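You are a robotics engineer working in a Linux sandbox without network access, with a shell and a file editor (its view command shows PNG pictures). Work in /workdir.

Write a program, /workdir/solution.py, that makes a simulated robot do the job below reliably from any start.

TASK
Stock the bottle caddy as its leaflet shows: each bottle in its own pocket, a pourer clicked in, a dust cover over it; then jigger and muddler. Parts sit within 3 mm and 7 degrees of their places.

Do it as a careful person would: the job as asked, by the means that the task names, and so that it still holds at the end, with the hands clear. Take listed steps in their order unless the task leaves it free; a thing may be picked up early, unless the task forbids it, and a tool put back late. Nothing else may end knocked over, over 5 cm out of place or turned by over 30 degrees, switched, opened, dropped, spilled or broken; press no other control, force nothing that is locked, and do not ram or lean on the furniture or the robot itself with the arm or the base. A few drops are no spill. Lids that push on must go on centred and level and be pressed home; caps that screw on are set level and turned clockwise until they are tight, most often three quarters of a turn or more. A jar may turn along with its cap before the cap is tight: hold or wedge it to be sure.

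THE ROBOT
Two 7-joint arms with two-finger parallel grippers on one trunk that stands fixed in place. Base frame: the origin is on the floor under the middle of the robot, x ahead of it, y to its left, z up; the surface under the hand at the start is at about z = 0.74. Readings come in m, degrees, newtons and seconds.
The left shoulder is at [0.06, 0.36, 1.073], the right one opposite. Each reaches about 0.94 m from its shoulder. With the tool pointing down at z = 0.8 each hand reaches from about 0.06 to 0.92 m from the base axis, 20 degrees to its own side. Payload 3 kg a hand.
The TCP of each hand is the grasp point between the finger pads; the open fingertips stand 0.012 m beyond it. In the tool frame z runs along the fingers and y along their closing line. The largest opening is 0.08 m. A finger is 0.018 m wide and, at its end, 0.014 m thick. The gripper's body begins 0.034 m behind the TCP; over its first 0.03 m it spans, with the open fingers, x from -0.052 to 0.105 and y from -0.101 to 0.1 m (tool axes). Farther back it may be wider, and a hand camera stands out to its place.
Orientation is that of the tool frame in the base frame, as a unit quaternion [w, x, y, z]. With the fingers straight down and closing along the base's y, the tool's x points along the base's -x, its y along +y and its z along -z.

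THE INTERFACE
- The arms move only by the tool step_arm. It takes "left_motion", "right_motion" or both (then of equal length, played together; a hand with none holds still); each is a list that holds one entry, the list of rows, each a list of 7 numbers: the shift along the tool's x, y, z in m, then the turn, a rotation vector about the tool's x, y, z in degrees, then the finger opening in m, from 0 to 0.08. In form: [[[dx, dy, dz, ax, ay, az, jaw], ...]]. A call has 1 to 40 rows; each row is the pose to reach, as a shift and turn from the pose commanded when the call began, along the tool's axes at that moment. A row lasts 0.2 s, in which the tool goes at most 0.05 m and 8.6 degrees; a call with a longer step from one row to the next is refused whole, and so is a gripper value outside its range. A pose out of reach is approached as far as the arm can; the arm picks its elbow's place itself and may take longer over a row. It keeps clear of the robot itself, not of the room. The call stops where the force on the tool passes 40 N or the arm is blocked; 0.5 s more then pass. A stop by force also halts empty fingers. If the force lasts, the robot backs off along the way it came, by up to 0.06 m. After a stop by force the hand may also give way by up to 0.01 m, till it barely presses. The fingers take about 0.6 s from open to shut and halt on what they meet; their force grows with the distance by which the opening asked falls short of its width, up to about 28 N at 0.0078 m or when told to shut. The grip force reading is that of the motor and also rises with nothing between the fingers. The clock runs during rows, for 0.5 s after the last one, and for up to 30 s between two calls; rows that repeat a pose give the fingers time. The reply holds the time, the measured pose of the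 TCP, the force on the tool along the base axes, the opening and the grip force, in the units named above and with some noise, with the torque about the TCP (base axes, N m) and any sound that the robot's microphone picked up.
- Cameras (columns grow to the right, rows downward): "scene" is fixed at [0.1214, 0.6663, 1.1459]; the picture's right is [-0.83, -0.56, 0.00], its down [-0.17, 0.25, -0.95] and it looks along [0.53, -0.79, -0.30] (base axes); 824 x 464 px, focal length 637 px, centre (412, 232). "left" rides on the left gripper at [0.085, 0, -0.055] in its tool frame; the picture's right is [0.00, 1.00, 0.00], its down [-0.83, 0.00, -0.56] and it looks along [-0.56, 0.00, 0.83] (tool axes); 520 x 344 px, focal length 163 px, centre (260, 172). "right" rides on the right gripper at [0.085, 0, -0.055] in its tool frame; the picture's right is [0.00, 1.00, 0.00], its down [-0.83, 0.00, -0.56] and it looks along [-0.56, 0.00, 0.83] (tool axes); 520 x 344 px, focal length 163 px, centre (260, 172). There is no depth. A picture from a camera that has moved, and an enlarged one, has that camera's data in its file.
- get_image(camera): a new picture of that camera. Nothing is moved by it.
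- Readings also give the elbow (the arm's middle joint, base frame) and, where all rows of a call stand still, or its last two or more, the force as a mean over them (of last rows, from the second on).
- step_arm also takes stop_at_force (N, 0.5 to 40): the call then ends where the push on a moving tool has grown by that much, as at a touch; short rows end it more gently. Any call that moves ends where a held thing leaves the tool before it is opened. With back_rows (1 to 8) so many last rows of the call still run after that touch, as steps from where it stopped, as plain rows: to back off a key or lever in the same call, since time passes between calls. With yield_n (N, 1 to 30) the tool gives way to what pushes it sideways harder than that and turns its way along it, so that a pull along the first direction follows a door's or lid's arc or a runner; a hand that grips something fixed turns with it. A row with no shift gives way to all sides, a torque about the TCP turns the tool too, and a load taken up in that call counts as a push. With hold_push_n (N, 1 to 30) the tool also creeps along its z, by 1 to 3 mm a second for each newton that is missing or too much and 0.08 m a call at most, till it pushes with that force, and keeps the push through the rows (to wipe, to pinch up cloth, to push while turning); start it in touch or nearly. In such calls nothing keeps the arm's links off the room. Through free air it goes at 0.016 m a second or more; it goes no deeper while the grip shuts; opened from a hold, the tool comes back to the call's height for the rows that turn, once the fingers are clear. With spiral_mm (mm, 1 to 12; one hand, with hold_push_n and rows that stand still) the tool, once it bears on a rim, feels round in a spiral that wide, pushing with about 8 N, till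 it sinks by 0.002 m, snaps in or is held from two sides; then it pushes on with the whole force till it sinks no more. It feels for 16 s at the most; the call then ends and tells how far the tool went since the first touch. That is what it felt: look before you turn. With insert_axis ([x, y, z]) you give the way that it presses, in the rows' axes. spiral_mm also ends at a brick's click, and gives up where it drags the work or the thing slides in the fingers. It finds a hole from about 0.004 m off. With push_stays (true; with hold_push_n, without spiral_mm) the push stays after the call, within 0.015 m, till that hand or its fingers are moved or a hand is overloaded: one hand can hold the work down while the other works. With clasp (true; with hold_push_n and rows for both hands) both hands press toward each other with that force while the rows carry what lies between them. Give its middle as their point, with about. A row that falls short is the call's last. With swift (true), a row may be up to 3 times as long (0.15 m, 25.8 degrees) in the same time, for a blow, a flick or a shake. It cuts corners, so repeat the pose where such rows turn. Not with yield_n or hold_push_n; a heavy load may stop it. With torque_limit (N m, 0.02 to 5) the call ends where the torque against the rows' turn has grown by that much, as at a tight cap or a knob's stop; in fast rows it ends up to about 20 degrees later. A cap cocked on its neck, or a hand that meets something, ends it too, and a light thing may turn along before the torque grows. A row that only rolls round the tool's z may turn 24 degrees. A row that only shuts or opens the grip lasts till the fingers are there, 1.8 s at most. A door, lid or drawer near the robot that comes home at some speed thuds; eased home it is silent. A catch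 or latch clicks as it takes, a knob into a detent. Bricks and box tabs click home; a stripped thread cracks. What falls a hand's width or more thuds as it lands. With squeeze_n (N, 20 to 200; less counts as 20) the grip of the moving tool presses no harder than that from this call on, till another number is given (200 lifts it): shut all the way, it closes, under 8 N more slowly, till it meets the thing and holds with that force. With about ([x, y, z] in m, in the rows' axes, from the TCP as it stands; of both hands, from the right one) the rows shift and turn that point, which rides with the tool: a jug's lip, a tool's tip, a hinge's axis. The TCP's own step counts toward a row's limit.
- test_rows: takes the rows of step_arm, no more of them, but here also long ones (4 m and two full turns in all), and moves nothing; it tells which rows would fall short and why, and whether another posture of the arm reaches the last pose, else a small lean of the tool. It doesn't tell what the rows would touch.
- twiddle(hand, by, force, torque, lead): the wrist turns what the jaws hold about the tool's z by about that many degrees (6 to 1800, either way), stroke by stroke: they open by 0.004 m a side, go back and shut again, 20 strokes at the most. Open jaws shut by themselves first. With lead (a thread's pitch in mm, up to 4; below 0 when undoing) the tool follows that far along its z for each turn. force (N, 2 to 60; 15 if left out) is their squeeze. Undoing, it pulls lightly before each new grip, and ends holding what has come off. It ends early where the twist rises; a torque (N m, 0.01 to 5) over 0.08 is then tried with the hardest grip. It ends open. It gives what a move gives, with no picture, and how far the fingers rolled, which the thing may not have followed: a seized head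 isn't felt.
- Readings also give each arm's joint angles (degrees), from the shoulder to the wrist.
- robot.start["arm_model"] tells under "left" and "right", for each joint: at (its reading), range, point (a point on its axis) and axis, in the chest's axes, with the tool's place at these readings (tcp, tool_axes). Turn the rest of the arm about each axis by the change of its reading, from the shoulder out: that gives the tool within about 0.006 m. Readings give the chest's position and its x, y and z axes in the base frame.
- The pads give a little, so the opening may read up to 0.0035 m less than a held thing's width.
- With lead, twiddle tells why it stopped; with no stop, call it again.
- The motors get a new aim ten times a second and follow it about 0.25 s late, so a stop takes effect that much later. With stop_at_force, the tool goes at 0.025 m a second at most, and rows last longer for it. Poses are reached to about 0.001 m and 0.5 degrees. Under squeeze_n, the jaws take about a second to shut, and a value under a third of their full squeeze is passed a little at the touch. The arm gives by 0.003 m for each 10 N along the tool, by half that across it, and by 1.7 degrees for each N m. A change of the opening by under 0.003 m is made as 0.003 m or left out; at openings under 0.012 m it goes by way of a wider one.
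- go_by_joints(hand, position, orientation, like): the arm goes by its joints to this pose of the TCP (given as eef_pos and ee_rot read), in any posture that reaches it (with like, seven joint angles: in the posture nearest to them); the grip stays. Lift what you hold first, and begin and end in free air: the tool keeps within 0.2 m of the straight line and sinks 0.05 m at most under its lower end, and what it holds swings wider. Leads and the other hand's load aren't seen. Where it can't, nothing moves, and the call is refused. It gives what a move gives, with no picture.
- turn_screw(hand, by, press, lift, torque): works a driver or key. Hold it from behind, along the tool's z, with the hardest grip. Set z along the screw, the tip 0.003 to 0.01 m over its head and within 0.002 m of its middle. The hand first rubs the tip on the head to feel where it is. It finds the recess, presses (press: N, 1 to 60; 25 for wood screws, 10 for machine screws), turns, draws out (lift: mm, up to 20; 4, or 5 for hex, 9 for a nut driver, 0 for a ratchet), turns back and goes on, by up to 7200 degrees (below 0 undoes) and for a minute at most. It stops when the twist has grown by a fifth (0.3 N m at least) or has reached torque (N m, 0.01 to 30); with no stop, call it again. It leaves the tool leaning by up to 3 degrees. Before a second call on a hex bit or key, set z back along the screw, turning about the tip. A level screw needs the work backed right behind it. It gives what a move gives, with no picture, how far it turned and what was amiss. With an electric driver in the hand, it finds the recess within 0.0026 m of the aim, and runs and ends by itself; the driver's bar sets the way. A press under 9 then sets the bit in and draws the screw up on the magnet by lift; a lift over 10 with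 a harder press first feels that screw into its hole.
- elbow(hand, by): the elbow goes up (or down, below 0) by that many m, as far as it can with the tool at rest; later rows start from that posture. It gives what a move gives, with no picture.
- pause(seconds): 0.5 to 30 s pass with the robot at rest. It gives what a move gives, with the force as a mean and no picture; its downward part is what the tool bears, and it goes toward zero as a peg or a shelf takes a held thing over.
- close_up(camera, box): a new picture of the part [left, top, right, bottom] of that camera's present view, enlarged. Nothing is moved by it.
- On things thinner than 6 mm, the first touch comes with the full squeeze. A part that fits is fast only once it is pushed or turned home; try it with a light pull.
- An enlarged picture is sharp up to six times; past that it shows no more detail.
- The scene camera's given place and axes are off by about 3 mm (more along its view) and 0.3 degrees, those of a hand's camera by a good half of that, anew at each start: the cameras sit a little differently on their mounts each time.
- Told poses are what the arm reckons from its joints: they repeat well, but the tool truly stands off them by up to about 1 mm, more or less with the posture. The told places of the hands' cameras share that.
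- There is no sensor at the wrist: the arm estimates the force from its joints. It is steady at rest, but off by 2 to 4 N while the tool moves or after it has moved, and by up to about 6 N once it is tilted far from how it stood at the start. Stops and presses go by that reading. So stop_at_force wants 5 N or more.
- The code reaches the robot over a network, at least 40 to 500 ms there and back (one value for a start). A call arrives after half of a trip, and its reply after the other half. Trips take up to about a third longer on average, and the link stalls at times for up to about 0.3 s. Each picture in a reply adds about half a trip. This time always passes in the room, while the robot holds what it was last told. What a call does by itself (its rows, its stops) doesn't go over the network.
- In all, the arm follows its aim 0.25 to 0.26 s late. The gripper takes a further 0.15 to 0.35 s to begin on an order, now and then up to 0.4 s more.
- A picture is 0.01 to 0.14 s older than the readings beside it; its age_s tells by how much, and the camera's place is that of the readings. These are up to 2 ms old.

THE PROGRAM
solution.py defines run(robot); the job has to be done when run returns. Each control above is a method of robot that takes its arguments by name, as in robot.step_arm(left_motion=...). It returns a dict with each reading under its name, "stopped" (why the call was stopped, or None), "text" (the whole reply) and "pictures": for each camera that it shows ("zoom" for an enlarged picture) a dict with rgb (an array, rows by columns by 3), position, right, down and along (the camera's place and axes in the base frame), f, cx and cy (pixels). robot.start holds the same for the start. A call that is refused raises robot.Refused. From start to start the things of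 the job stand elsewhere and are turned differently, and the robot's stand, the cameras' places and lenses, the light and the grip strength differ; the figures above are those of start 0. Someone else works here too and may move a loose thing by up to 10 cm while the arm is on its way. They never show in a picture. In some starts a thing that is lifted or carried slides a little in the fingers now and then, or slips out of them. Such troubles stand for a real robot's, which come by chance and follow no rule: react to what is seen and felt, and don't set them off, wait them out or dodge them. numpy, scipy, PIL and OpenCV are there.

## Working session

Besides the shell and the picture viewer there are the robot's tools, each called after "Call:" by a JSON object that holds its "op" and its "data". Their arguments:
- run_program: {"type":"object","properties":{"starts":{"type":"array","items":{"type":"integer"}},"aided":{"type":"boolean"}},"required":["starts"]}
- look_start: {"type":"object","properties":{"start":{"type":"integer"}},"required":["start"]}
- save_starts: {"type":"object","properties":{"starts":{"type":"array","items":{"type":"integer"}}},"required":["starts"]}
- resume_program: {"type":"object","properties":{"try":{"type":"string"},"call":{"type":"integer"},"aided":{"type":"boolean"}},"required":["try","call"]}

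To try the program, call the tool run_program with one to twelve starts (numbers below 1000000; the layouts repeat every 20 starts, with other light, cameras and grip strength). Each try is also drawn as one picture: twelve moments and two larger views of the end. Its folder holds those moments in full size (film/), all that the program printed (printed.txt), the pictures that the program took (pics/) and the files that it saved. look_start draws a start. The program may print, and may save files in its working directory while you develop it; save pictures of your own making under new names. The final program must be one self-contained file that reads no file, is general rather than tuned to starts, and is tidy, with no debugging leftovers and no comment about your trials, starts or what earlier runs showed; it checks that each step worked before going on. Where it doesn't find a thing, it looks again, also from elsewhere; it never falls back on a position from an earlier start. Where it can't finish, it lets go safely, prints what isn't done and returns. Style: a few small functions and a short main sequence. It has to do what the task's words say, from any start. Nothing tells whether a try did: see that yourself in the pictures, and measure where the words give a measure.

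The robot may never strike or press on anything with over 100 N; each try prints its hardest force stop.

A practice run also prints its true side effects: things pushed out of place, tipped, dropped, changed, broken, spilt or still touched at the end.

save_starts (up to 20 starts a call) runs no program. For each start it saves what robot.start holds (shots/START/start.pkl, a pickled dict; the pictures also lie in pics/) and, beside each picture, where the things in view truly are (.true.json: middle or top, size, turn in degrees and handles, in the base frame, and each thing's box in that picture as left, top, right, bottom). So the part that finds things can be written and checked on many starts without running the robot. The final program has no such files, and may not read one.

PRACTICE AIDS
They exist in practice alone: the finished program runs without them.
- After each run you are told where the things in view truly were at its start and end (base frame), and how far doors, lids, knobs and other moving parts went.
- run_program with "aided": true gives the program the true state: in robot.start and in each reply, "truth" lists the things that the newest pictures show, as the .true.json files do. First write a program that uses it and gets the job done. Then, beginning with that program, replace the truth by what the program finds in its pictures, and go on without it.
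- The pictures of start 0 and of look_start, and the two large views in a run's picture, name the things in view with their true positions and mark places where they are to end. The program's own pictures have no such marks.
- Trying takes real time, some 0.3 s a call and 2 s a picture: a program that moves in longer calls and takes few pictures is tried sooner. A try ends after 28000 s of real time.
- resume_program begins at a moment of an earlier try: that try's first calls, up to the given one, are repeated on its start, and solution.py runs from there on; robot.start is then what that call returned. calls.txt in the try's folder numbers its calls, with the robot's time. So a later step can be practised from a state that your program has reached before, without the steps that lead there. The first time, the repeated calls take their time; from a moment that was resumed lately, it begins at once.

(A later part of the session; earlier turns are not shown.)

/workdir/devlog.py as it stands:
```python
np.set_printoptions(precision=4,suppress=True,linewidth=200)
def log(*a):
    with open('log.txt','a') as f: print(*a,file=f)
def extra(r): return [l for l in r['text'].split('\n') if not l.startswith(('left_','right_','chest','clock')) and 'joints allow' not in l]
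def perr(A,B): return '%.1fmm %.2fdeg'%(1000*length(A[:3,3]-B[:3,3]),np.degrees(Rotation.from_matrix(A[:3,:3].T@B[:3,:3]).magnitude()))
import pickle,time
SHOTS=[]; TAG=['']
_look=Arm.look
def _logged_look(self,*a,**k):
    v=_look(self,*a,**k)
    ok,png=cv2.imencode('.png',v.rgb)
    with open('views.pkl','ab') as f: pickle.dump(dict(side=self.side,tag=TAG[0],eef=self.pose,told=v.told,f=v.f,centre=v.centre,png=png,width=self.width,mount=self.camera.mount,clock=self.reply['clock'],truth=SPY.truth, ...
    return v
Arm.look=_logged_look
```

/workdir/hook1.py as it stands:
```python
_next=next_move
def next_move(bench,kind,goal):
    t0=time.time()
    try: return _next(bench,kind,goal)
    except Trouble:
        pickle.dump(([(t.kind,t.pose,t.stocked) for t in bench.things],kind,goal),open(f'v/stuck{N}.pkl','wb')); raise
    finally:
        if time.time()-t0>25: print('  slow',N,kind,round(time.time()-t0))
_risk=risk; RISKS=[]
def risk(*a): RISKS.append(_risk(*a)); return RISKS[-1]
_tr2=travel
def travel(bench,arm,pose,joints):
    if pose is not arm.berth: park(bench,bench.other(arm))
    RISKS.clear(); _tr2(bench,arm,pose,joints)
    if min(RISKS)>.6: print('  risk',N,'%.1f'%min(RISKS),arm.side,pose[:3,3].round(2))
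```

```bash
cd /workdir && cat src/a_base.py src/e_arm.py src/f_space.py
```

```text
"""Stocks the bottle caddy: bottles, pourers, dust covers, then jigger and muddler.

Lengths are in m (shape tables in mm), angles in degrees, poses are 4 x 4 matrices in the base frame.
A thing's pose has its origin in the middle of its foot and its z along its axis.
"""
import collections
import contextlib
import copy
import itertools

import cv2
import numpy as np
from numpy.linalg import inv
from scipy.spatial.transform import Rotation

TABLE = 0.74
X, Y, Z = np.eye(3)


class Trouble(Exception):
    """A step did not go as planned."""


class Missing(Trouble):
    """A thing is not to be seen anywhere on the table."""


def note(*words):
    """DEV"""


def shift(x, y=None, z=None):
    """A move by a vector or by three numbers; an array of vectors gives an array of poses."""
    vectors = np.asarray(x if y is None else (x, y, z))
    poses = np.tile(np.eye(4), (*vectors.shape[:-1], 1, 1))
    poses[..., :3, 3] = vectors
    return poses


def turn(axis, degrees):
    """Rotation about an axis through the origin; an array of angles gives an array of poses."""
    vectors = np.multiply.outer(np.radians(degrees), axis)
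    poses = np.tile(np.eye(4), (*vectors.shape[:-1], 1, 1))
    poses[..., :3, :3] = Rotation.from_rotvec(vectors.reshape(-1, 3)).as_matrix().reshape(*vectors.shape, 3)
    return poses


def apply(pose, points):
    return np.asarray(points) @ np.swapaxes(pose[..., :3, :3], -1, -2) + pose[..., None, :3, 3]


def dot(a, b):
    return np.einsum("...i,...i->...", a, b)


def length(vector):
    return np.sqrt(dot(vector, vector))


def unit(vector):
    return vector / (length(vector)[..., None] + 1e-12)


def angle(a, b):
    return np.degrees(np.arccos(np.clip(dot(unit(a), unit(b)), -1, 1)))


def nearest_spin(pose, other):
    """A pose turned about its z so that it differs least from another."""
    local = inv(pose) @ other
    return pose @ turn(Z, np.degrees(np.arctan2(local[1, 0] - local[0, 1], local[0, 0] + local[1, 1])))


def above(pose, height):
    return shift(height * Z) @ pose


def grid(xs, ys, z=TABLE):
    return np.stack(np.broadcast_arrays(np.asarray(xs)[:, None], np.asarray(ys), z), -1)


def surroundings(points, margin=0.01):
    return (points[:, None] + margin * np.array([X, Y, -X, -Y])).reshape(-1, 3)


SPIN_ANGLES = np.r_[0:180:15, -180:0:15]
SPINS = turn(Z, SPIN_ANGLES)



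# ---------------------------------------------------------------- the arms

DOWN = turn(Y, 180)
EMPTY = 0.004  # fingers that shut to less than this hold nothing


def box(low, high):
    """Points on the faces of a box (corners in mm)."""
    points = np.stack(np.meshgrid(*[np.linspace(a, b, int((b - a) / 10) + 2) for a, b in zip(low, high)]), -1).reshape(-1, 3)
    return points[((points == low) | (points == high)).any(1)] / 1000


PALM = np.r_[box((-20, -92, -47), (20, 92, -34)), box((-20, -101, -125), (20, 101, -45)), box((-34, -60, -125), (34, 60, -60)),
             box((34, -6, -91), (72, 6, -58)), box((70, -15, -70), (100, 15, -40)), box((-52, -15, -81), (-20, 15, -45))]
FOREARM = np.array([(-0.28, 0), (-0.21, 0), (-0.15, 0.055), (0, 0.075), (0, 0)])  # along the axes of joints 5 and 6
FINGER = np.r_[box((-9, 0, -12), (9, 14, 12)), box((-10, 0, -34), (10, 22, -16))]


def hand(jaw):
    """Points on the hand, in the tool's frame."""
    return np.r_[PALM, FINGER + jaw / 2 * Y, -(FINGER + jaw / 2 * Y) * (1, 1, -1)]


class Arm:
    """One arm with its gripper and camera."""

    def __init__(self, robot, side):
        self.robot, self.side, self.camera = robot, side, Camera()
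        self.read(robot.start)
        self.aim, self.jaw = self.pose, min(self.width, 0.08)
        self.load = self.hold = self.way = None  # the thing in the fingers, its pose in the tool's frame, how it was taken
        model, chest = robot.start["arm_model"][side], shift(robot.start["chest position"])
        chest[:3, :3] = np.transpose(robot.start["chest axes"])
        self.pivots, self.axes = apply(chest, model["point"]), unit(model["axis"] @ chest[:3, :3].T)
        self.home, self.home_pose = np.array(model["at"]), self.pose
        self.low, self.high = np.transpose(model["range"]) + [[10, 10, 10, 28, 10, 10, 8], [-10] * 6 + [-8]]
        self.lens = View(robot.start["pictures"][side], self.camera)
        self.lens.told = inv(self.pose) @ self.lens.told
        self.set_berth(0.5 if side == "left" else -0.36)

    def set_berth(self, y):
        """Chooses where the arm waits while the other one works."""
        self.berth = shift(0.3, y, 1.15) @ DOWN
        self.rest = self.solve(self.berth[None])[0][0]
        self.berth_solids = [self.links(self.rest[None])[0], surroundings(apply(self.berth, hand(0.08)), 0.05)]

    def read(self, reply, still=False):
        self.reply, self.still, self.joints = reply, still, np.array(reply[self.side + "_joint angles"])
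        self.width, self.force = reply[self.side + "_gripper_width"], np.array(reply[self.side + "_force"])
        self.pose = shift(reply[self.side + "_eef_pos"])
        self.pose[:3, :3] = Rotation.from_quat(np.roll(reply[self.side + "_ee_rot"], -1)).as_matrix()

    def forward(self, joints):
        """Tool poses, and a point and the direction of each joint's axis, for rows of joint angles."""
        motion, pivots, axes = np.tile(np.eye(4), (len(joints), 1, 1)), [], []
        for pivot, axis, change in zip(self.pivots, self.axes, (joints - self.home).T):
            pivots.append(motion[:, :3, :3] @ pivot + motion[:, :3, 3])
            axes.append(motion[:, :3, :3] @ axis)
            motion = motion @ shift(pivot) @ turn(axis, change) @ shift(-pivot)
        return motion @ self.home_pose, np.stack(pivots, 1), np.stack(axes, 1)

    def links(self, joints):
        """Points on the elbow, forearm and wrist, for rows of joint angles."""
        tool, pivots, axes = self.forward(joints)
        elbow = pivots[:, 3:4] + [[0.06], [-0.06], [0]] * axes[:, 3:4]
        forearm = pivots[:, 4:5] + (FOREARM * (self.axes[0, 2], 1)) @ axes[:, 4:6]  # the left arm's axes are mirrored
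        chain = np.concatenate([elbow, forearm, apply(tool, np.outer((-0.25, -0.15), Z))], 1)
        shares = np.linspace(0, 1, 4)[:, None, None, None]
        spine = np.concatenate(chain[:, :-1] * shares + chain[:, 1:] * (1 - shares), 1)
        ball = 0.06 * unit(np.array(list(itertools.product((-1, 0, 1), (-1, 0, 1), (-1, 0)))))
        return (spine[:, :, None] + ball).reshape(len(joints), spine.shape[1] * len(ball), 3)

    def body(self, joints):
        """Points on the forearm, the hand and its load (which may slide down a little), for rows of joint angles."""
        tool, load = self.forward(joints)[0], apply(self.hold, self.load.shape.cloud()) if self.load else np.zeros((0, 3))
        return np.concatenate([self.links(joints), apply(tool, hand(self.width)), apply(tool, load) - 0.015 * Z], 1)

    def solve(self, poses, seed=None):
        """Joint angles for each pose, with the elbow up or near the seed, and whether they reach it."""
        joints = np.zeros((len(poses), 7)) + ([0, 20, 0, 100, 0, 60, -45] if seed is None else seed)
        if seed is None:
            outward = poses[:, :3, 3] - self.pivots[0]
            joints[:, 0] = np.degrees(np.arctan2(outward[:, 1], outward[:, 0])) * self.axes[0, 2]
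        for count in range(30):
            tool, pivots, axes = self.forward(joints)
            error = np.c_[poses[:, :3, 3] - tool[:, :3, 3], 0.2 * Rotation.from_matrix(
                poses[:, :3, :3] @ np.swapaxes(tool[:, :3, :3], 1, 2)).as_rotvec()]
            effect = np.concatenate([np.cross(axes, tool[:, None, :3, 3] - pivots), 0.2 * axes], 2)
            tidy = -np.radians(joints) * [0, 0, 0.4, 0, 0.1, 0, 0] * (seed is None and count < 24)
            wanted = error - np.einsum("nji,nj->ni", effect, tidy)
            step = tidy + (effect @ np.linalg.solve(np.swapaxes(effect, 1, 2) @ effect + 1e-4 * np.eye(6), wanted[..., None]))[..., 0]
            joints += np.degrees(step / np.maximum(1, abs(step).max(1, keepdims=True) / 0.5))
            joints[:, :6] = np.clip(joints[:, :6], self.low[:6], self.high[:6])
            if seed is None:
                joints[:, 6] = (joints[:, 6] + 225) % 360 - 225
            elif abs(step).max() < 1e-4:
                break
        return joints, (length(error) < 5e-4) & (joints[:, 6] > self.low[6]) & (joints[:, 6] < self.high[6])

    def strain(self, joints):
        """Grows from 0 as joints come near their limits."""
        return (np.clip(1 - np.minimum(joints - self.low, self.high - joints) / 25, 0, 1) ** 2).sum(-1)

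    def aims_at(self, pose):
        return np.allclose(self.aim, pose, atol=1e-4)

    def arrive(self, reply, pose):
        """Takes in the reply to a move, checks that the load is still held, and tells whether nothing stopped the move."""
        self.read(reply)
        self.aim = self.pose if reply["stopped"] else pose
        if self.load and not self.jaw and (self.width < EMPTY or "left the tool" in (reply["stopped"] or "")):
            raise Trouble(f"the {self.load.kind} has slipped out of the fingers")
        return not reply["stopped"]

    def swing(self, pose, joints):
        """Goes to a pose by the joints, in short stages, and tells whether nothing stopped it."""
        stages = np.linspace(self.joints, joints, 2 + int(abs(joints - self.joints).max() / 60))[1:]
        for stage, like in zip([*self.forward(stages)[0][:-1], pose], stages):
            quaternion = np.roll(Rotation.from_matrix(stage[:3, :3]).as_quat(), 1)
            note("swing", self, like)
            if not self.arrive(self.robot.go_by_joints(hand=self.side, position=stage[:3, 3].tolist(),
                                                       orientation=quaternion.tolist(), like=like.tolist()), stage):
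                return False
        return True

    def move(self, pose=None, jaw=None, speed=0.1, rest=0, **options):
        """Goes straight to a pose and tells whether nothing stopped it."""
        pose, self.jaw = self.aim if pose is None else pose, self.jaw if jaw is None else jaw
        step = inv(self.aim) @ pose
        step = np.r_[step[:3, 3], Rotation.from_matrix(step[:3, :3]).as_rotvec(degrees=True)]
        count = int(np.clip(np.ceil(max(length(step[:3]) / speed / 0.2, length(step[3:]) / 7)), 1, 40 - rest))
        rows = [[*(step * min(k / count, 1)).tolist(), self.jaw] for k in range(1, count + rest + 1)]
        return self.arrive(self.robot.step_arm(**{self.side + "_motion": [rows]}, **options), pose)

    def lower(self, pose):
        """Goes gently down to a pose, or till it touches, and tells how far above the pose it came to rest."""
        for _ in range(3):
            if self.move(pose, speed=0.025, rest=2, stop_at_force=10) or length(self.force) > 5:
                break
        note("lower", self, pose)
        return self.pose[2, 3] - pose[2, 3]

    def wait(self, seconds):
        self.read(self.robot.pause(seconds=seconds), still=True)

    def look(self, points=None):
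        """A picture of the camera's whole view, or enlarged round some points."""
        if not self.still:
            self.wait(0.5)
        self.aim = self.pose
        if points is None:
            picture = self.robot.get_image(camera=self.side)["pictures"][self.side]
        else:
            size = np.array(self.lens.size)
            pixels = np.clip(self.lens.project(apply(inv(self.pose), points))[0], 0, size)
            half = size / 2 * np.clip(np.max((np.ptp(pixels, axis=0) + 8) / size), 1 / 6, 1)
            middle = np.clip((pixels.min(0) + pixels.max(0)) / 2, half, size - half)
            corners = [round(value) for value in (*(middle - half), *(middle + half))]
            picture = self.robot.close_up(camera=self.side, box=corners)["pictures"]["zoom"]
        return View({**picture, "position": (self.pose @ self.lens.told)[:3, 3]}, self.camera)

    def sees(self, point, pose):
        """Whether, with the tool at a pose, a point lies in the part of the picture that the fingers leave free."""
        pixel, inside = self.lens.project(apply(inv(pose), [point])[0])
        return inside and pixel[1] < 0.6 * self.lens.size[1]


# ---------------------------------------------------------------- free space and travel

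class Thing:
    def __init__(self, kind, pose, stocked=False):
        self.kind, self.shape, self.pose, self.stocked = kind, SHAPES[kind], pose, stocked
        self.haunts = []      # the places that it was moved away from
        self.clicked = False  # whether a pourer was heard to click into it

    def stands(self):
        return self.pose[2, 2] > 0.7

    def cloud(self):
        return apply(self.pose, self.shape.cloud())

    def middle(self):
        return apply(self.pose, [self.shape.cloud()[:, 2].max() / 2 * Z])[0]

    def solids(self):
        return [apply(self.pose, solid) for solid in self.shape.solids]


class Space:
    """Maps of the height up to which some solids fill the room, grown by several margins."""
    CELL, CORNER, SIZE, MARGINS = 0.002, np.array([-0.2, -0.9]), np.array([750, 900]), (0.002, 0.006, 0.012, 0.02)

    def __init__(self, solids):
        heights = np.zeros(self.SIZE[::-1], np.float32)
        for solid in sorted(solids, key=lambda solid: solid[:, 2].max()):
            cv2.fillConvexPoly(heights, cv2.convexHull(self.cells(solid)), solid[:, 2].max())
        discs = [cv2.getStructuringElement(cv2.MORPH_ELLIPSE, (2 * round(margin / self.CELL) + 1,) * 2) for margin in self.MARGINS]
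        self.levels = np.dstack([np.maximum(cv2.dilate(heights, disc) + margin - self.MARGINS[0], TABLE)
                                 for disc, margin in zip(discs, self.MARGINS)])

    def cells(self, points):
        return np.round((points[..., :2] - self.CORNER) / self.CELL).astype(np.int32)

    def heights(self, points):
        cells = np.clip(self.cells(points), 0, self.SIZE - 1)
        return self.levels[cells[..., 1], cells[..., 0]]

    def intrusions(self, points):
        """How many of each set of points lie within each margin of something."""
        return (self.heights(points) > points[..., 2:]).sum(-2)


def crowding(close):
    return np.sqrt(close).mean(-1) / 2


def rate(arm, space, poses, jaw, rise=0.15, margin=0):
    """The cost of each tool pose, infinite where the arm can't come straight down to it, and its joint angles."""
    costs, joints, free = np.full(len(poses), np.inf), np.zeros((len(poses), 7)), np.arange(len(poses))
    for points in (hand(jaw)[::23], hand(jaw)):
        close = space.intrusions(apply(poses[free], points))
        free, close = free[close[:, margin] == 0], close[close[:, margin] == 0]
    if len(free):
        low, reached = arm.solve(poses[free])
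        high, raised = arm.solve(shift(rise * Z) @ poses[free], low)
        close = close + np.maximum(*(space.intrusions(arm.links(posture)) for posture in (low, high)))
        cost = crowding(close) + arm.strain(low) + arm.strain(high)
        costs[free], joints[free] = np.where(reached & raised & (close[:, margin] == 0), cost, np.inf), low
    return costs, joints


def off_the_walls(bench, pose):
    """A pose moved out of the room's corner until the hand is free to turn."""
    spine, (back, right) = apply(pose, np.outer((0, -0.12), Z)), bench.corner
    return shift(min(0, back - 0.14 - spine[:, 0].max()), max(0, right + 0.14 - spine[:, 1].min()), 0) @ pose


def climbs(bench, arm, pose, joints, heights):
    """For each height the stops straight above a pose and off the walls, with their joint angles.

    They go as high as the arm gets without swinging its elbow toward the wall."""
    top, elbows = (pose, joints), []
    for height in heights:
        wanted = above(pose, max(0, height - pose[2, 3]))
        poses = np.array([wanted, off_the_walls(bench, wanted)])
        postures, reached = arm.solve(poses, top[1])
        elbows.append(arm.forward(postures)[1][0, 3, 1])
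        reached &= min(elbows) > min(bench.corner[1] + 0.14, elbows[0] - 0.003)
        top = (poses[0], postures[0]) if reached[0] else top
        yield top, (poses[1], postures[1]) if reached.all() else top


def between(arm, first, last, count):
    """Some stops on the straight line between two stops, as far as the arm reaches them."""
    if not count:
        return []
    joints = np.linspace(first[1], last[1], count + 2)[1:-1]
    poses = arm.forward(joints)[0]
    poses[:, :3, 3] = np.linspace(first[0][:3, 3], last[0][:3, 3], count + 2)[1:-1]
    joints, reached = arm.solve(poses, joints)
    return list(zip(poses[reached], joints[reached]))


def routes(bench, arm, pose, joints):
    """Ways to a pose, the lowest first, each with a surcharge: up and off the walls, across by the joints, and in again."""
    heights = np.arange(min(arm.aim[2, 3], pose[2, 3], 1.2), 1.25, 0.03)
    ups, downs = (list(climbs(bench, arm, *end, heights)) for end in ((arm.aim, arm.joints), (pose, joints)))
    for count, (up, down) in itertools.product((0, 1, 3), zip(ups, downs)):
        yield 0, [*up, *between(arm, up[1], down[1], count), *down[::-1]]
    for up, down in zip(ups, downs):
        yield 0, [*up, (arm.berth, arm.rest), *down[::-1]]
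    for shares in bench.random.uniform(-0.2, 1.2, (150, 7)):  # some joints go ahead of the others
        via = np.clip(up[1][1] + shares * (down[1][1] - up[1][1]), arm.low, arm.high)
        yield 20, [*up, (arm.forward(via[None])[0][0], via), *down[::-1]]


def risk(arm, space, floor, front, postures):
    """How closely a route skims things and walls, or how far it swings under a floor or takes the load past a front line.

    It is infinite if the route meets anything."""
    legs = [np.linspace(a, b, 3 + int(abs(b - a).max() / 1.5)) for a, b in zip(postures, postures[1:])]
    body, swing = arm.body(np.concatenate(legs)), slice(len(legs[0]), -len(legs[-1]))
    heights = space.heights(body)
    close, tall = heights > body[..., 2:], heights > 1.1
    if close[..., 0].sum(1).max() > close[0, :, 0].sum():
        return np.inf
    return (4 * crowding((close & ~tall).sum(1).max(0)) + crowding((close & tall).sum(1)[swing].max(0))
            + 30 * max(0, floor - body[swing, :, 2].min()) + 12 * max(0, front - arm.forward(np.concatenate(legs))[0][:, 0, 3].min()))


def travel(bench, arm, pose, joints):
    """Brings the tool to a pose in free air: clear of all that is known, higher than what may be moved, a load over the table."""
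    if pose is not arm.berth:
        park(bench, bench.other(arm))
    space, least = bench.space(arm, arm.load), np.inf
    floor = 0.02 + max((thing.cloud()[:, 2].max() for thing in bench.loose() if thing is not arm.load), default=TABLE)
    front = min(bench.one("table").pose[0, 3] + 0.1, arm.aim[0, 3], pose[0, 3]) if arm.load else -1
    for surcharge, route in routes(bench, arm, pose, joints):
        if least <= surcharge + 0.3:
            break
        value = surcharge + risk(arm, space, floor, front, [posture for _, posture in route])
        if value < least - 0.3:
            least, best = value, route
    if least == np.inf:
        raise Trouble(f"no free way for the {arm.side} arm")
    follow(arm, best)
    if not arm.aims_at(pose) and arm.lower(pose) > 0.006:
        raise Trouble(f"the {arm.side} arm has met something")


def follow(arm, route):
    """Takes a route's first two and last legs straight and the others by the joints."""
    for k, (stop, joints) in enumerate(route):
        if not (arm.swing(stop, joints) if 2 <= k < len(route) - 1 else arm.aims_at(stop) or arm.move(stop)):
            raise Trouble(f"the {arm.side} arm was stopped on its way: {arm.reply['stopped']}")


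def go(bench, arm, poses):
    """Goes to the first of these poses that the arm can take, and tells whether there was one."""
    costs, joints = rate(arm, bench.space(arm, arm.load), poses, 0.08, rise=0, margin=-1)
    if np.isfinite(costs).any():
        first = np.argmax(np.isfinite(costs))
        travel(bench, arm, poses[first], joints[first])
    return np.isfinite(costs).any()


def park(bench, arm):
    if not arm.aims_at(arm.berth):
        travel(bench, arm, arm.berth, arm.rest)
```

```bash
cd /workdir && cat src/g_survey.py; ls runs | tail -8
```

```text
# ---------------------------------------------------------------- the survey of the table

STOCK = {"cover": 4, "banana": 1, "curacao": 1, "cacao": 1, "jigger": 1, "muddler": 1, "pourer": 4, "rum": 1}
PLAIN = {"pourer": 0.145, "rum": 0.17}  # the least likeness of faint things that are looked at closely
OVERVIEWS = {"left": shift(0.45, 0.33, 1.2) @ DOWN, "right": shift(0.45, -0.25, 1.2) @ DOWN}
STATIONS = {  # where the hands take pictures: offset from the caddy, and turn about the vertical
    "right": [(-0.14, -0.26, 0.3, 0), (0, -0.18, 0.3, 0), (-0.14, -0.05, 0.32, 0),
              (-0.05, 0, 0.23, -75), (-0.05, 0, 0.23, 75), (-0.05, -0.05, 0.23, 150)],
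    "left": [(-0.14, 0.3, 0.32, 0), (0, 0.3, 0.32, 0), (-0.14, 0.1, 0.32, 0), (-0.1, 0.12, 0.23, -75), (-0.1, 0.12, 0.23, 75)],
}


class Bench:
    """The robot's arms and all that they know to be on the table."""

    def __init__(self, robot):
        self.robot, self.arms, self.things = robot, [Arm(robot, side) for side in STATIONS], []
        self.random, self.calibrated, self.in_doubt = np.random.default_rng(0), False, True
        self.tried, self.delivered = [], []  # the tool poses of earlier grasps; what was lowered into which seat

    def other(self, arm):
        return self.arms[arm is self.arms[0]]

    def all(self, kind):
        return [thing for thing in self.things if thing.kind == kind]

    def one(self, kind):
        if not self.all(kind):
            raise Missing(f"the {kind} is not to be seen")
        return self.all(kind)[0]

    def loose(self):
        return [thing for thing in self.things if thing.kind in STOCK and not thing.stocked]

    def doubts(self, poses):
        """An extra cost for tool poses like those that were tried before."""
        return sum(4 * (length(poses[:, :3, 3] - pose[:3, 3]) < 0.01) * (abs(poses - pose).max((1, 2)) < 0.2) for pose in self.tried)

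    def space(self, arm=None, *without):
        """The room as an arm finds it while the other one waits."""
        solids = [solid for thing in self.things if thing not in without for solid in thing.solids()]
        return Space(solids + (self.other(arm).berth_solids if arm else []))

    def move(self, thing, pose):
        """Notes a thing's new pose; what is stocked goes with the caddy."""
        for carried in self.things:
            if thing.kind == "caddy" and carried.stocked:
                carried.pose = pose @ inv(thing.pose) @ carried.pose
        thing.pose = pose

    @property
    def corner(self):
        """Where the back wall and the right wall meet."""
        return self.one("table").pose[:2, 3] + (0.55, -0.02) if self.all("table") else (2, -1)


def find_fixture(bench, kind, views, places, turns, **options):
    """Finds a large thing anew."""
    poses = shift(places.reshape(-1, 1, 3)) @ turn(Z, turns)
    for value, pose in search(bench.one(kind).shape if bench.all(kind) else SHAPES[kind], poses, views, **options):
        note(kind, round(value, 2), pose[:2, 3].round(3))
        if value > FAIR and bench.all(kind):
            bench.move(bench.one(kind), pose)
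        elif value > FAIR:
            bench.things.append(Thing(kind, pose))


def find_table(bench, views, corner, depth, width):
    """Finds the table's corner within some distances of a guess."""
    places = grid(np.arange(-depth, depth, 0.004), np.arange(-width, width, 0.004)) + (*corner[:2], 0)
    find_fixture(bench, "table", views, places, [0])
    bench.arms[0].set_berth(max(bench.corner[1] + 0.17, -0.5))


def overview(bench):
    """Finds the caddy, the leaflets and the table's corner from high up."""
    views = []
    for arm in reversed(bench.arms):
        go(bench, arm, shift(bench.random.uniform(-0.02, 0.02, (5, 3))) @ OVERVIEWS[arm.side])
        views.append(arm.look())
    places = grid(np.arange(0.35, 1, 0.005), np.arange(-0.45, 0.3, 0.005))
    find_fixture(bench, "caddy", views, places, np.arange(-15, 16, 3), keep=2000)
    x, y = bench.one("caddy").pose[:2, 3]
    for view in views:
        view.balance(grid(x + np.arange(-0.22, 0.1, 0.01), y + np.arange(-0.35, 0.45, 0.01)))
    for kind, offset in (("leaflet", 0), ("other leaflet", 0.7)):
        places = grid(x + np.arange(0.04, 0.22, 0.005), y + offset + np.arange(-0.2, 0.2, 0.005))
        find_fixture(bench, kind, views, places, np.arange(-8, 9, 2))
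    if not bench.calibrated:
        find_table(bench, views, (x - 0.23, y - 0.425), 0.13, 0.175)


def tour(bench, arm):
    """Enlarged pictures of the table from several sides; those of the empty caddy tell how the camera sits."""
    caddy, views, of_caddy = bench.one("caddy"), [], []
    origin = shift(caddy.pose[:3, 3])
    tiles = [apply(origin, np.array(rectangle(270, 330, 20, x, y)) / 1000) for x in (-155, 100) for y in (-290, 0, 290)]
    for *offset, yaw in STATIONS[arm.side][:3 if bench.calibrated else None]:
        station = origin @ shift(offset + bench.random.uniform(-0.01, 0.01, 3)) @ turn(Z, yaw) @ DOWN
        if go(bench, arm, shift(np.outer(np.arange(0, 0.4, 0.05), arm.berth[:3, 3] - station[:3, 3])) @ station):
            nearby = [tile for tile in tiles if length(tile.mean(0) - arm.pose[:3, 3]) < 0.44]
            views += [arm.look(tile) for tile in nearby if arm.sees(tile.mean(0), arm.pose)]
            if abs(offset[1]) < 0.2:
                of_caddy.append(arm.look(caddy.cloud()))
    if of_caddy:
        bench.move(caddy, fit(caddy.shape, caddy.pose, of_caddy, resting(caddy.shape, caddy.pose), 0.006, not bench.calibrated))
    return views


def lying(kind, step=15):
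    """Poses of a thing lying with its middle over the origin."""
    cloud = SHAPES[kind].cloud()
    radius, middle = length(cloud[:, :2]).max(), cloud[:, 2].max() / 2
    return turn(Z, np.arange(0, 360, step)) @ shift(-middle, 0, radius) @ turn(Y, 90)


def end_over_end(kind):
    return shift(SHAPES[kind].cloud()[:, 2].max() * Z) @ turn(X, 180)


def attitudes(kind, fallen):
    """The poses in which a thing rests over the origin, at first or after a fall. A cover looks alike both ways up."""
    if kind == "pourer":
        return np.array([dipped(pose, dip) for pose in lying(kind) for dip in DIPS if dip >= 0])
    return np.array([np.eye(4)] + [*lying(kind)] * fallen + [end_over_end(kind)] * (fallen and kind == "jigger"))


def near(points, middle, reach):
    return length((points - middle)[..., :2]) < reach


def floor_places(bench, step=0.004):
    """Where on the table, the block and the caddy's plate another thing could be."""
    (front, right), y = bench.one("table").pose[:2, 3], bench.one("caddy").pose[1, 3]
    places = grid(front + np.arange(0.003, 0.53, step), np.arange(right + 0.008, y + 0.48, step)).reshape(-1, 3)
    places[:, 2] = bench.space().heights(places)[:, 0]
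    return places[places[:, 2] < TABLE + 0.017]


def missing(bench, kind):
    clicked = [thing for thing in bench.all("spout") if thing.stocked and kind == "pourer"]
    return STOCK[kind] - len(bench.all(kind) + clicked)


def has_room(bench, thing):
    """Whether a thing keeps mostly out of the space that the known things fill."""
    axis = apply(thing.pose, np.linspace(0, thing.shape.cloud()[:, 2].max() * Z, 12))
    return bench.space(None, thing).intrusions(axis)[0] < 5


def candidates(bench, kind, views, middle=0, reach=np.inf, fallen=False, refuted=(), count=1):
    """The things of a kind, not yet known, that may be within some reach of a place, with their scores."""
    stands = [apply(block.pose, [np.divide(MUDDLER_STAND, 1000)]) for block in bench.all("block") if kind == "muddler"]
    places = np.concatenate([floor_places(bench), *stands])
    places = places[near(places, middle, reach)]
    for thing in [*bench.loose(), *refuted]:
        places = places[~near(places, thing.middle(), 0.022)]
    matches = search(SHAPES[kind], shift(places[:, None]) @ attitudes(kind, fallen), views, count) if len(places) else []
    note(kind, [(round(v, 2), p[:3, 3].round(3)) for v, p in matches])
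    return {Thing(kind, pose): value for value, pose in matches if value > HINT and has_room(bench, Thing(kind, pose))}


def askew(kind, views, middle, reach):
    """The best match near a place of a thing that leans against something or is propped up on it."""
    shape, steps = SHAPES[kind], np.arange(-reach, reach, 0.005)
    tilts = range(60, 121, 15) if kind == "pourer" else range(15, 180, 15)
    leans = np.concatenate([turn(Z, np.arange(0, 360, 15 / np.sin(np.radians(tilt)))) @ turn(Y, tilt) for tilt in tilts])
    clouds = apply(leans, shape.cloud())
    leans = shift(-np.c_[clouds.mean(1)[:, :2], clouds.min(1)[:, 2]]) @ leans
    places = np.array([grid(middle[0] + steps, middle[1] + steps, TABLE + height) for height in (0, 0.008, 0.016, 0.024)])
    poses, values = ranked(shape, shift(places[near(places, middle, reach)][:, None]) @ leans, views)
    free = freedom(shift(shape.cloud().mean(0)), (4, 4, 4), (5, 5, 0))
    poses = [fit(shape, pose, views, free, 0.004) for pose in poses[np.argsort(-values)[:24]]]
    return Thing(kind, best_fit(shape, poses, views, free)[1])


def inspect(bench, thing):
    """Looks at a doubtful thing from above all that may stand near it. It is found there or close by, or else forgotten."""
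    middle, reach = thing.middle(), max(0.035, 0 if thing.stands() else thing.shape.cloud()[:, 2].max() / 2.2)
    try:
        views = two_views(bench, [surroundings(thing.cloud(), reach - 0.01)], TABLE + 0.22)
    except Trouble:
        return False
    finally:
        bench.things.remove(thing)
    coarse = [view.reduced(middle) for view in views]
    rivals = {thing: 1.1, **dict.fromkeys(candidates(bench, thing.kind, coarse, middle, reach, True), 1),
              askew(thing.kind, coarse, middle, reach): 0.8}
    values = {rival: trust * locate(rival, views) * hue(rival, views) * has_room(bench, rival) for rival, trust in rivals.items()}
    best = max(values, key=values.get)
    if values[best] > PLAIN.get(thing.kind, 0.22):
        bench.things.append(best)
    return best in bench.things


def take_stock(bench, views, middle=0, reach=np.inf, sure=SURE):
    """Finds the missing things within some reach of a place, at first only as they should stand."""
    refuted = []
    for fallen in (False, False, True, True):
        doubtful = []
        for kind in STOCK:
            if missing(bench, kind):
                found = candidates(bench, kind, views, middle, reach, fallen, refuted, missing(bench, kind))
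                bench.things += found
                doubtful += [thing for thing, value in found.items() if value < sure or fallen]
        refuted += [thing for thing in doubtful if not inspect(bench, thing)]


def recognise(bench, views):
    """Finds the known things again. A doubtful one gives way to a clear one of its kind, or else gets a close look."""
    poses = {thing: fit(SHAPES[thing.kind], thing.pose, views, resting(thing.shape, thing.pose)) for thing in bench.loose()}
    values = {thing: score(SHAPES[thing.kind], pose, views) for thing, pose in poses.items()}
    for thing in sorted(values, key=values.get):
        note("again", thing, values[thing])
        rivals = {} if values[thing] > SURE else candidates(bench, thing.kind, views)
        if values[thing] > SURE:
            thing.pose = poses[thing]
        elif any(value > SURE for value in rivals.values()):
            bench.things = [other for other in bench.things if other is not thing] + list(rivals)
        else:
            inspect(bench, thing)


def survey(bench):
    """Looks at the whole table: for the things that are known again, then for those that are missing."""
    overview(bench)
    views = [view for arm in bench.arms for view in tour(bench, arm)]
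    if not bench.calibrated:
        find_table(bench, views, bench.one("table").pose[:, 3], 0.02, 0.06)
    others = copy.copy(bench)
    others.things = [thing for thing in bench.things if thing not in bench.loose() + bench.all("block")]
    places = floor_places(others)
    find_fixture(bench, "block", views, places[places[:, 2] < TABLE + 0.001], np.arange(-24, 25, 4), keep=1500)
    recognise(bench, views)
    take_stock(bench, views)
    bench.calibrated, bench.in_doubt = True, False


def two_views(bench, clouds, height):
    """Pictures of some clouds of points from two sides, with the tool at some height, by the arm that gets there best."""
    points = np.concatenate(clouds)
    top = np.r_[points.mean(0)[:2], points[:, 2].max()]
    stands = shift(np.r_[top[:2], height] + [(0, 0, 0), (-0.04, 0, 0.04), (-0.12, 0, 0.06), (-0.06, 0.07, 0.03)])
    poses = (stands[:, None, None] @ SPINS[:, None] @ turn(Y, [0, -30]) @ DOWN).reshape(-1, 4, 4)
    alike, far, pairs = 4 * (poses[:, :3, 1] @ poses[:, :3, 1].T) ** 2, 40 * length(poses[:, :3, 3] - stands[0, :3, 3]), []
    for arm in bench.arms:
        space, sights = bench.space(arm), np.linspace(top, (poses @ arm.lens.told)[:, :3, 3], 30, axis=1)[:, 1:]
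        costs, joints = rate(arm, space, poses, arm.width, rise=0.03, margin=-1)
        costs += far + 4 * (space.intrusions(sights)[:, 1] > 0) + [0 if arm.sees(points.mean(0), pose) else 9 for pose in poses]
        firsts = costs + abs(joints - arm.joints).max(1) / 100
        costs = firsts[:, None] + costs + alike + abs(joints[:, None] - joints).max(2) / 100
        pair = list(np.unravel_index(np.argmin(costs), costs.shape))
        pairs.append((costs.min(), arm, poses[pair], joints[pair]))
    cost, arm, poses, joints = min(pairs, key=lambda pair: pair[0])
    if not np.isfinite(cost):
        raise Trouble("no way to have a close look")
    views = []
    for pose, posture in zip(poses, joints):
        travel(bench, arm, pose, posture)
        views += [arm.look(cloud) for cloud in clouds]
    return views


def look_around(bench, middle):
    """Enlarged pictures of a piece of the table."""
    quarters = [np.array(rectangle(150, 150, 30, x, y)) / 1000 for x in (-65, 65) for y in (-65, 65)]
    return two_views(bench, np.add(quarters, (*middle[:2], TABLE)), TABLE + 0.27)


def seek(bench, thing):
    """Looks for a thing round the place that it has left."""
    views, count = look_around(bench, thing.middle()), len(bench.things)
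    bench.things.remove(thing)
    take_stock(bench, views, thing.middle(), 0.14)
    if len(bench.things) < count:
        raise Trouble(f"the {thing.kind} is gone")


def comb(bench, kinds):
    """Goes over the table piece by piece, from the block on, for as long as a thing of these kinds is missing."""
    pieces = grid(bench.one("table").pose[0, 3] + np.array([0.09, 0.26, 0.42]), bench.corner[1] + np.arange(0.12, 0.9, 0.18))
    start = apply(bench.one("caddy").pose, [(0.07, -0.27, 0)])[0]
    for middle in sorted(pieces.reshape(-1, 3), key=lambda middle: length(middle - start)):
        if any(missing(bench, kind) for kind in kinds) and near(floor_places(bench), middle, 0.1).mean() > 0.01:
            with contextlib.suppress(Trouble):
                take_stock(bench, look_around(bench, middle), middle, 0.14, np.inf)
045_start338
045_start341
046_start341
046_start348
046_start355
046_start361
046_start381
046_start401
```

```bash
cd /workdir && ls runs/046_start341 && grep -n -v "^swing" runs/046_start341/log.txt | cut -c1-220 | sed -n 1,200p | grep -n -i -A14 "plan" | head -90; cat probe7.py; cat devrun.py
```

```text
calls.txt
film
film.png
log.txt
pics
printed.txt
solution.py
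views.pkl
# dev probe: only shifts the farthest pourer
def _run(robot):
    b=Bench(robot); persist(b,list_steps)
    b.things+=[Thing('rum',b.one('caddy').pose@shift(np.divide(p,1000)),stocked=True) for p in POCKETS.values()]; STOCK['rum']+=4
    for k in range(5):
        p=max(b.all('pourer'),key=lambda t:t.middle()[0]-t.middle()[1]*.3)
        try:
            way=first_move(b,[p],None); note('plan',way,False); log('   sink',way.grip.sink)
            if not take(b,way): seek(b,way.thing); continue
            if way.thing is p: way.arm.look(surroundings(apply(way.arm.pose@way.arm.hold,p.shape.cloud())))
            set_down(b,way.arm,way.goal)
            if way.thing is p: log('DONE'); break
        except Trouble as t:
            note('trouble',t); break
import traceback,resource
def peak(): return resource.getrusage(resource.RUSAGE_SELF).ru_maxrss//1024
NAMES={'white rum bottle':'rum','cacao liqueur bottle':'cacao','banana liqueur bottle':'banana','blue curacao bottle':'curacao','dust cover':'cover','brass jigger':'jigger','beech muddler':'muddler','bottle caddy':'caddy','pourer':'pourer','pourer drying block':'block'}
class Spy:
    def __init__(s,robot): s.r=robot; s.start=robot.start; s.Refused=robot.Refused; s.truth=[]; s.n=0; s.known={}; s.like=0; s.clock=0
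    def __getattr__(s,name):
        f=getattr(s.r,name)
        def call(**k):
            s.n+=1
            try: r=f(**k)
            except s.Refused as e: log('  REFUSED',s.n,name,e,s.like); raise
            s.truth=r.get('truth') or s.truth; s.clock=r.get('clock',s.clock)
            heard=[l for l in r.get('text','').split('\n') if 'heard' in l]
            if (r.get('stopped') and 'stop_at_force' not in k) or heard: log('  !',s.n,name,str(r.get('stopped') or '')[:150 if 'stop_at_force' not in k else 0],*heard)
            s.last=r
            if r.get('truth'): s.watch(r['truth'])
            return r
        return call
    def watch(s,truth):
        # log things that show up where none of that name was before (and are not near a hand)
        for t in truth:
            if t['name']=='cream charger': continue
            c=np.array(t['centre']); old=s.known.setdefault(t['name'],[])
            d=min([length(c-o) for o in old],default=9)
            if d>.0015:
                held=any(a.load and NAMES.get(t['name'])==a.load.kind and length(np.array(s.last.get(a.side+'_eef_pos',a.pose[:3,3]))-c)<.1 for a in BENCH[0].arms)
                if held and c[2]<.765: old.append(c)
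                if not held:
                    if len(old)>=(4 if t['name'] in('pourer','dust cover') else 1) and not(c[2]>.79 and t.get('tilt',0)<3 and length((c-BENCH[0].one('caddy').pose[:3,3])[:2])<.13): log('  MOVED',s.n,t['name'],c,'by %.0f'%(d*1000),'tilt',t.get('tilt',0))
                    old.append(c)
BENCH=[None]; _init=Bench.__init__
def _binit(b,r): BENCH[0]=b; _init(b,r)
Bench.__init__=_binit
def vs(kind,pose):
    kind={'spout':'pourer'}.get(kind,kind)
    c=apply(pose,[(0,0,{'caddy':.025,'pourer':.037}.get(kind,SHAPES[kind].cloud()[:,2].max()/2))])[0]
    tr=[t for t in SPY.truth if NAMES.get(t['name'])==kind]
    if not tr: return '@%.3f,%.3f,%.3f tilt%.1f'%(*c,angle(pose[:3,2],Z))
    t=min(tr,key=lambda t:length(c-t['centre']))
    return 'e[%.1f %.1f %.1f] tilt%.1f/%s'%(*(c-t['centre'])*1000,angle(pose[:3,2],Z),t.get('tilt',0))+(' yaw%.0f/%.0f'%(np.degrees(np.arctan2(pose[1,0],pose[0,0])),t['yaw']) if kind=='pourer' else '')
def note(what,*a):
    if what=='swing': SPY.like=(a[0].joints.round(0),a[1].round(0)); return
    TAG[0]=what
    if what=='plan':
        w=a[0]; T=w.thing.pose@w.grasp
        log('#%d t%.0f %s'%(SPY.n,SPY.clock,'STOCK' if a[1] else 'SHIFT>%.2f,%.2f'%tuple(w.goal[:2,3])),w.thing.kind,w.thing.pose[:2,3].round(3),w.arm.side,'cost%.1f w%.0f%s tilt%.0f'%(w.cost,w.grip.width*1000,['','+','++'][ROUGH_GRIPS['pourer'].index(w.grip)%3] if w.grip in ROUGH_GRIPS['pourer'] else '',angle(T[:3,2],-Z)))
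    elif what in('spot','recaddy','spout'): log('   ',what,'%.2f'%a[1],vs(a[0].kind,a[2]) if a[2] is not None else '')
    elif what=='load':
        d=inv(a[0].pose)@a[2]@inv(a[0].hold); d[:3,3]=(inv(a[0].pose)@a[2]-a[0].hold)[:3]@np.r_[inv(a[0].hold)[:3,3],1]
        log('    load %.2f'%a[1],vs(a[0].load.kind,a[2]),'slid',(d[:3,3]*1000).round(1),Rotation.from_matrix(d[:3,:3]).as_rotvec(degrees=True).round(1))
    elif what in('lower','press'):
        if what=='press' or a[0].reply['stopped'] or abs(a[0].pose[2,3]-a[1][2,3])>.002: log('   ',what,'%.1f'%(1000*(a[0].pose[2,3]-a[1][2,3])),'F',a[0].force.round(0),'stop' if a[0].reply['stopped'] else '')
    elif what=='closed': log('    closed %.1f/%.0f'%(a[0]*1000,a[1]*1000))
    elif what=='again':
        if a[1]<SURE: log('    again %.2f'%a[1],a[0].kind,vs(a[0].kind,a[0].pose))
    elif what=='trouble': log('trouble',SPY.n,repr(a[0])[:200])
    elif what in SHAPES:
        log('  see',what,*([float(v) for v,_ in a[0]] if isinstance(a[0],list) else a),'MB',peak())
    else: log('   ',what,*[round(float(x),1) if isinstance(x,float) else x for x in a])
_run=run
def run(robot):
    global SPY
    SPY=Spy(robot); t0=time.time()
    try: _run(SPY)
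    except Exception: log('EXC',*[l.strip()[:150] for l in traceback.format_exc().split('\n') if l.strip() and '^^' not in l and '~~' not in l][-7:])
    log('END calls',SPY.n,'clock',SPY.clock,'real %.0f'%(time.time()-t0),'MB',peak())
_inspect=inspect
def inspect(bench,thing):
    log('  inspect',SPY.n,thing.kind,thing.middle().round(3)); r=_inspect(bench,thing)
    if not r: log('  refuted',thing.kind)
    return r
```

```bash
cd /workdir && export OMP_NUM_THREADS=1 OPENBLAS_NUM_THREADS=1; (HOOK=hook3.py timeout 560 python3 mock.py "[1,2,6]" > o1.txt 2>&1 &) ; HOOK=hook3.py timeout 560 python3 mock.py "[8,14,18]" > o2.txt 2>&1; sleep 5; cat dig.sh; sh dig.sh o1.txt | cut -c1-200 | head -60; sh dig.sh o2.txt | cut -c1-200 | head -60
```

```text
cat "$@" | sed -E 's/(po|co|ru|cu|ca|ba|ji|mu)[LR][0-9]+(,[lr][0-9]+)* //g; s/clock 0.0 //; s/MB [0-9]+ END//' | cut -c1-${W:-260}
  risk 1 3.4 right [ 0.83 -0.05  1.01]
  risk 1 3.3 right [ 0.79 -0.12  1.05]
  slow 1 pourer 63
  slow 1 pourer 45
1  baR0<63,0,0> cuR0<35,0,0> caR0<27,0,0> poR7<60,37,20>,r45,r15,r30 (mudw22>0.79,0.10)R3 (pouw25>0.70,0.11)R12<0,60,40> poR2<54,0,0>,r0,r15 (pouw30>0.64,0.11)R22 coR2<124,0,20> coR1<84,0,20> coR1<154
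2  baR0<129,0,20> caR0<94,0,20> poR4<145,0,20>,r0,r0 poR5<45,0,20>,l0,r0 (pouw25>0.61,0.15)R8 (pouw39>0.64,0.21)R10<128,31,20> coL1<142,0,40> coR1<80,0,40> coR1<98,0,20> jiR0<104,0,0> END calls 637 re
  slow 6 pourer 66
  slow 6 pourer 41
6  baR0<103,0,20> (pouw29>0.48,0.17)R11 (pouw39>0.56,0.17)R12<78,0,60> (pouw39>0.49,0.14)R14 (covw32>0.52,0.17)R5<150,65,100> (pouw39>0.48,0.15)R14<134,10,60> coL1<77,0,40> coR2<51,0,40> END calls 704
  slow 8 banana 75
  slow 8 pourer 97
  risk 8 3.3 right [ 0.84 -0.13  1.01]
  slow 8 pourer 63
  risk 8 13.0 right [ 0.8  -0.2   1.05]
8  (pouw29>0.68,0.01)R18 baR0<89,0,20> cuR0<23,0,0> (rumw25>0.83,0.14)L9 poR2<59,0,0>,r45,r45 (jigw42>0.79,0.14)L3<143,0,0> poR2<94,0,40>,r45,r30,r30 (pouw39>0.75,0.10)R18<72,25,80> SHORT right [ 0.84
  slow 14 pourer 40
  slow 14 pourer 30
14  (pouw25>0.56,-0.07)R8 cuR0<102,0,0> caL0<86,0,80> poR3<59,71,40>,r0,r0 (jigw42>0.45,0.06)R3 (pouw29>0.56,-0.05)R15 (pouw39>0.56,-0.05)R19 coL1<77,0,40> coL1<110,0,20> coL2<44,0,20> END calls 667 r
```

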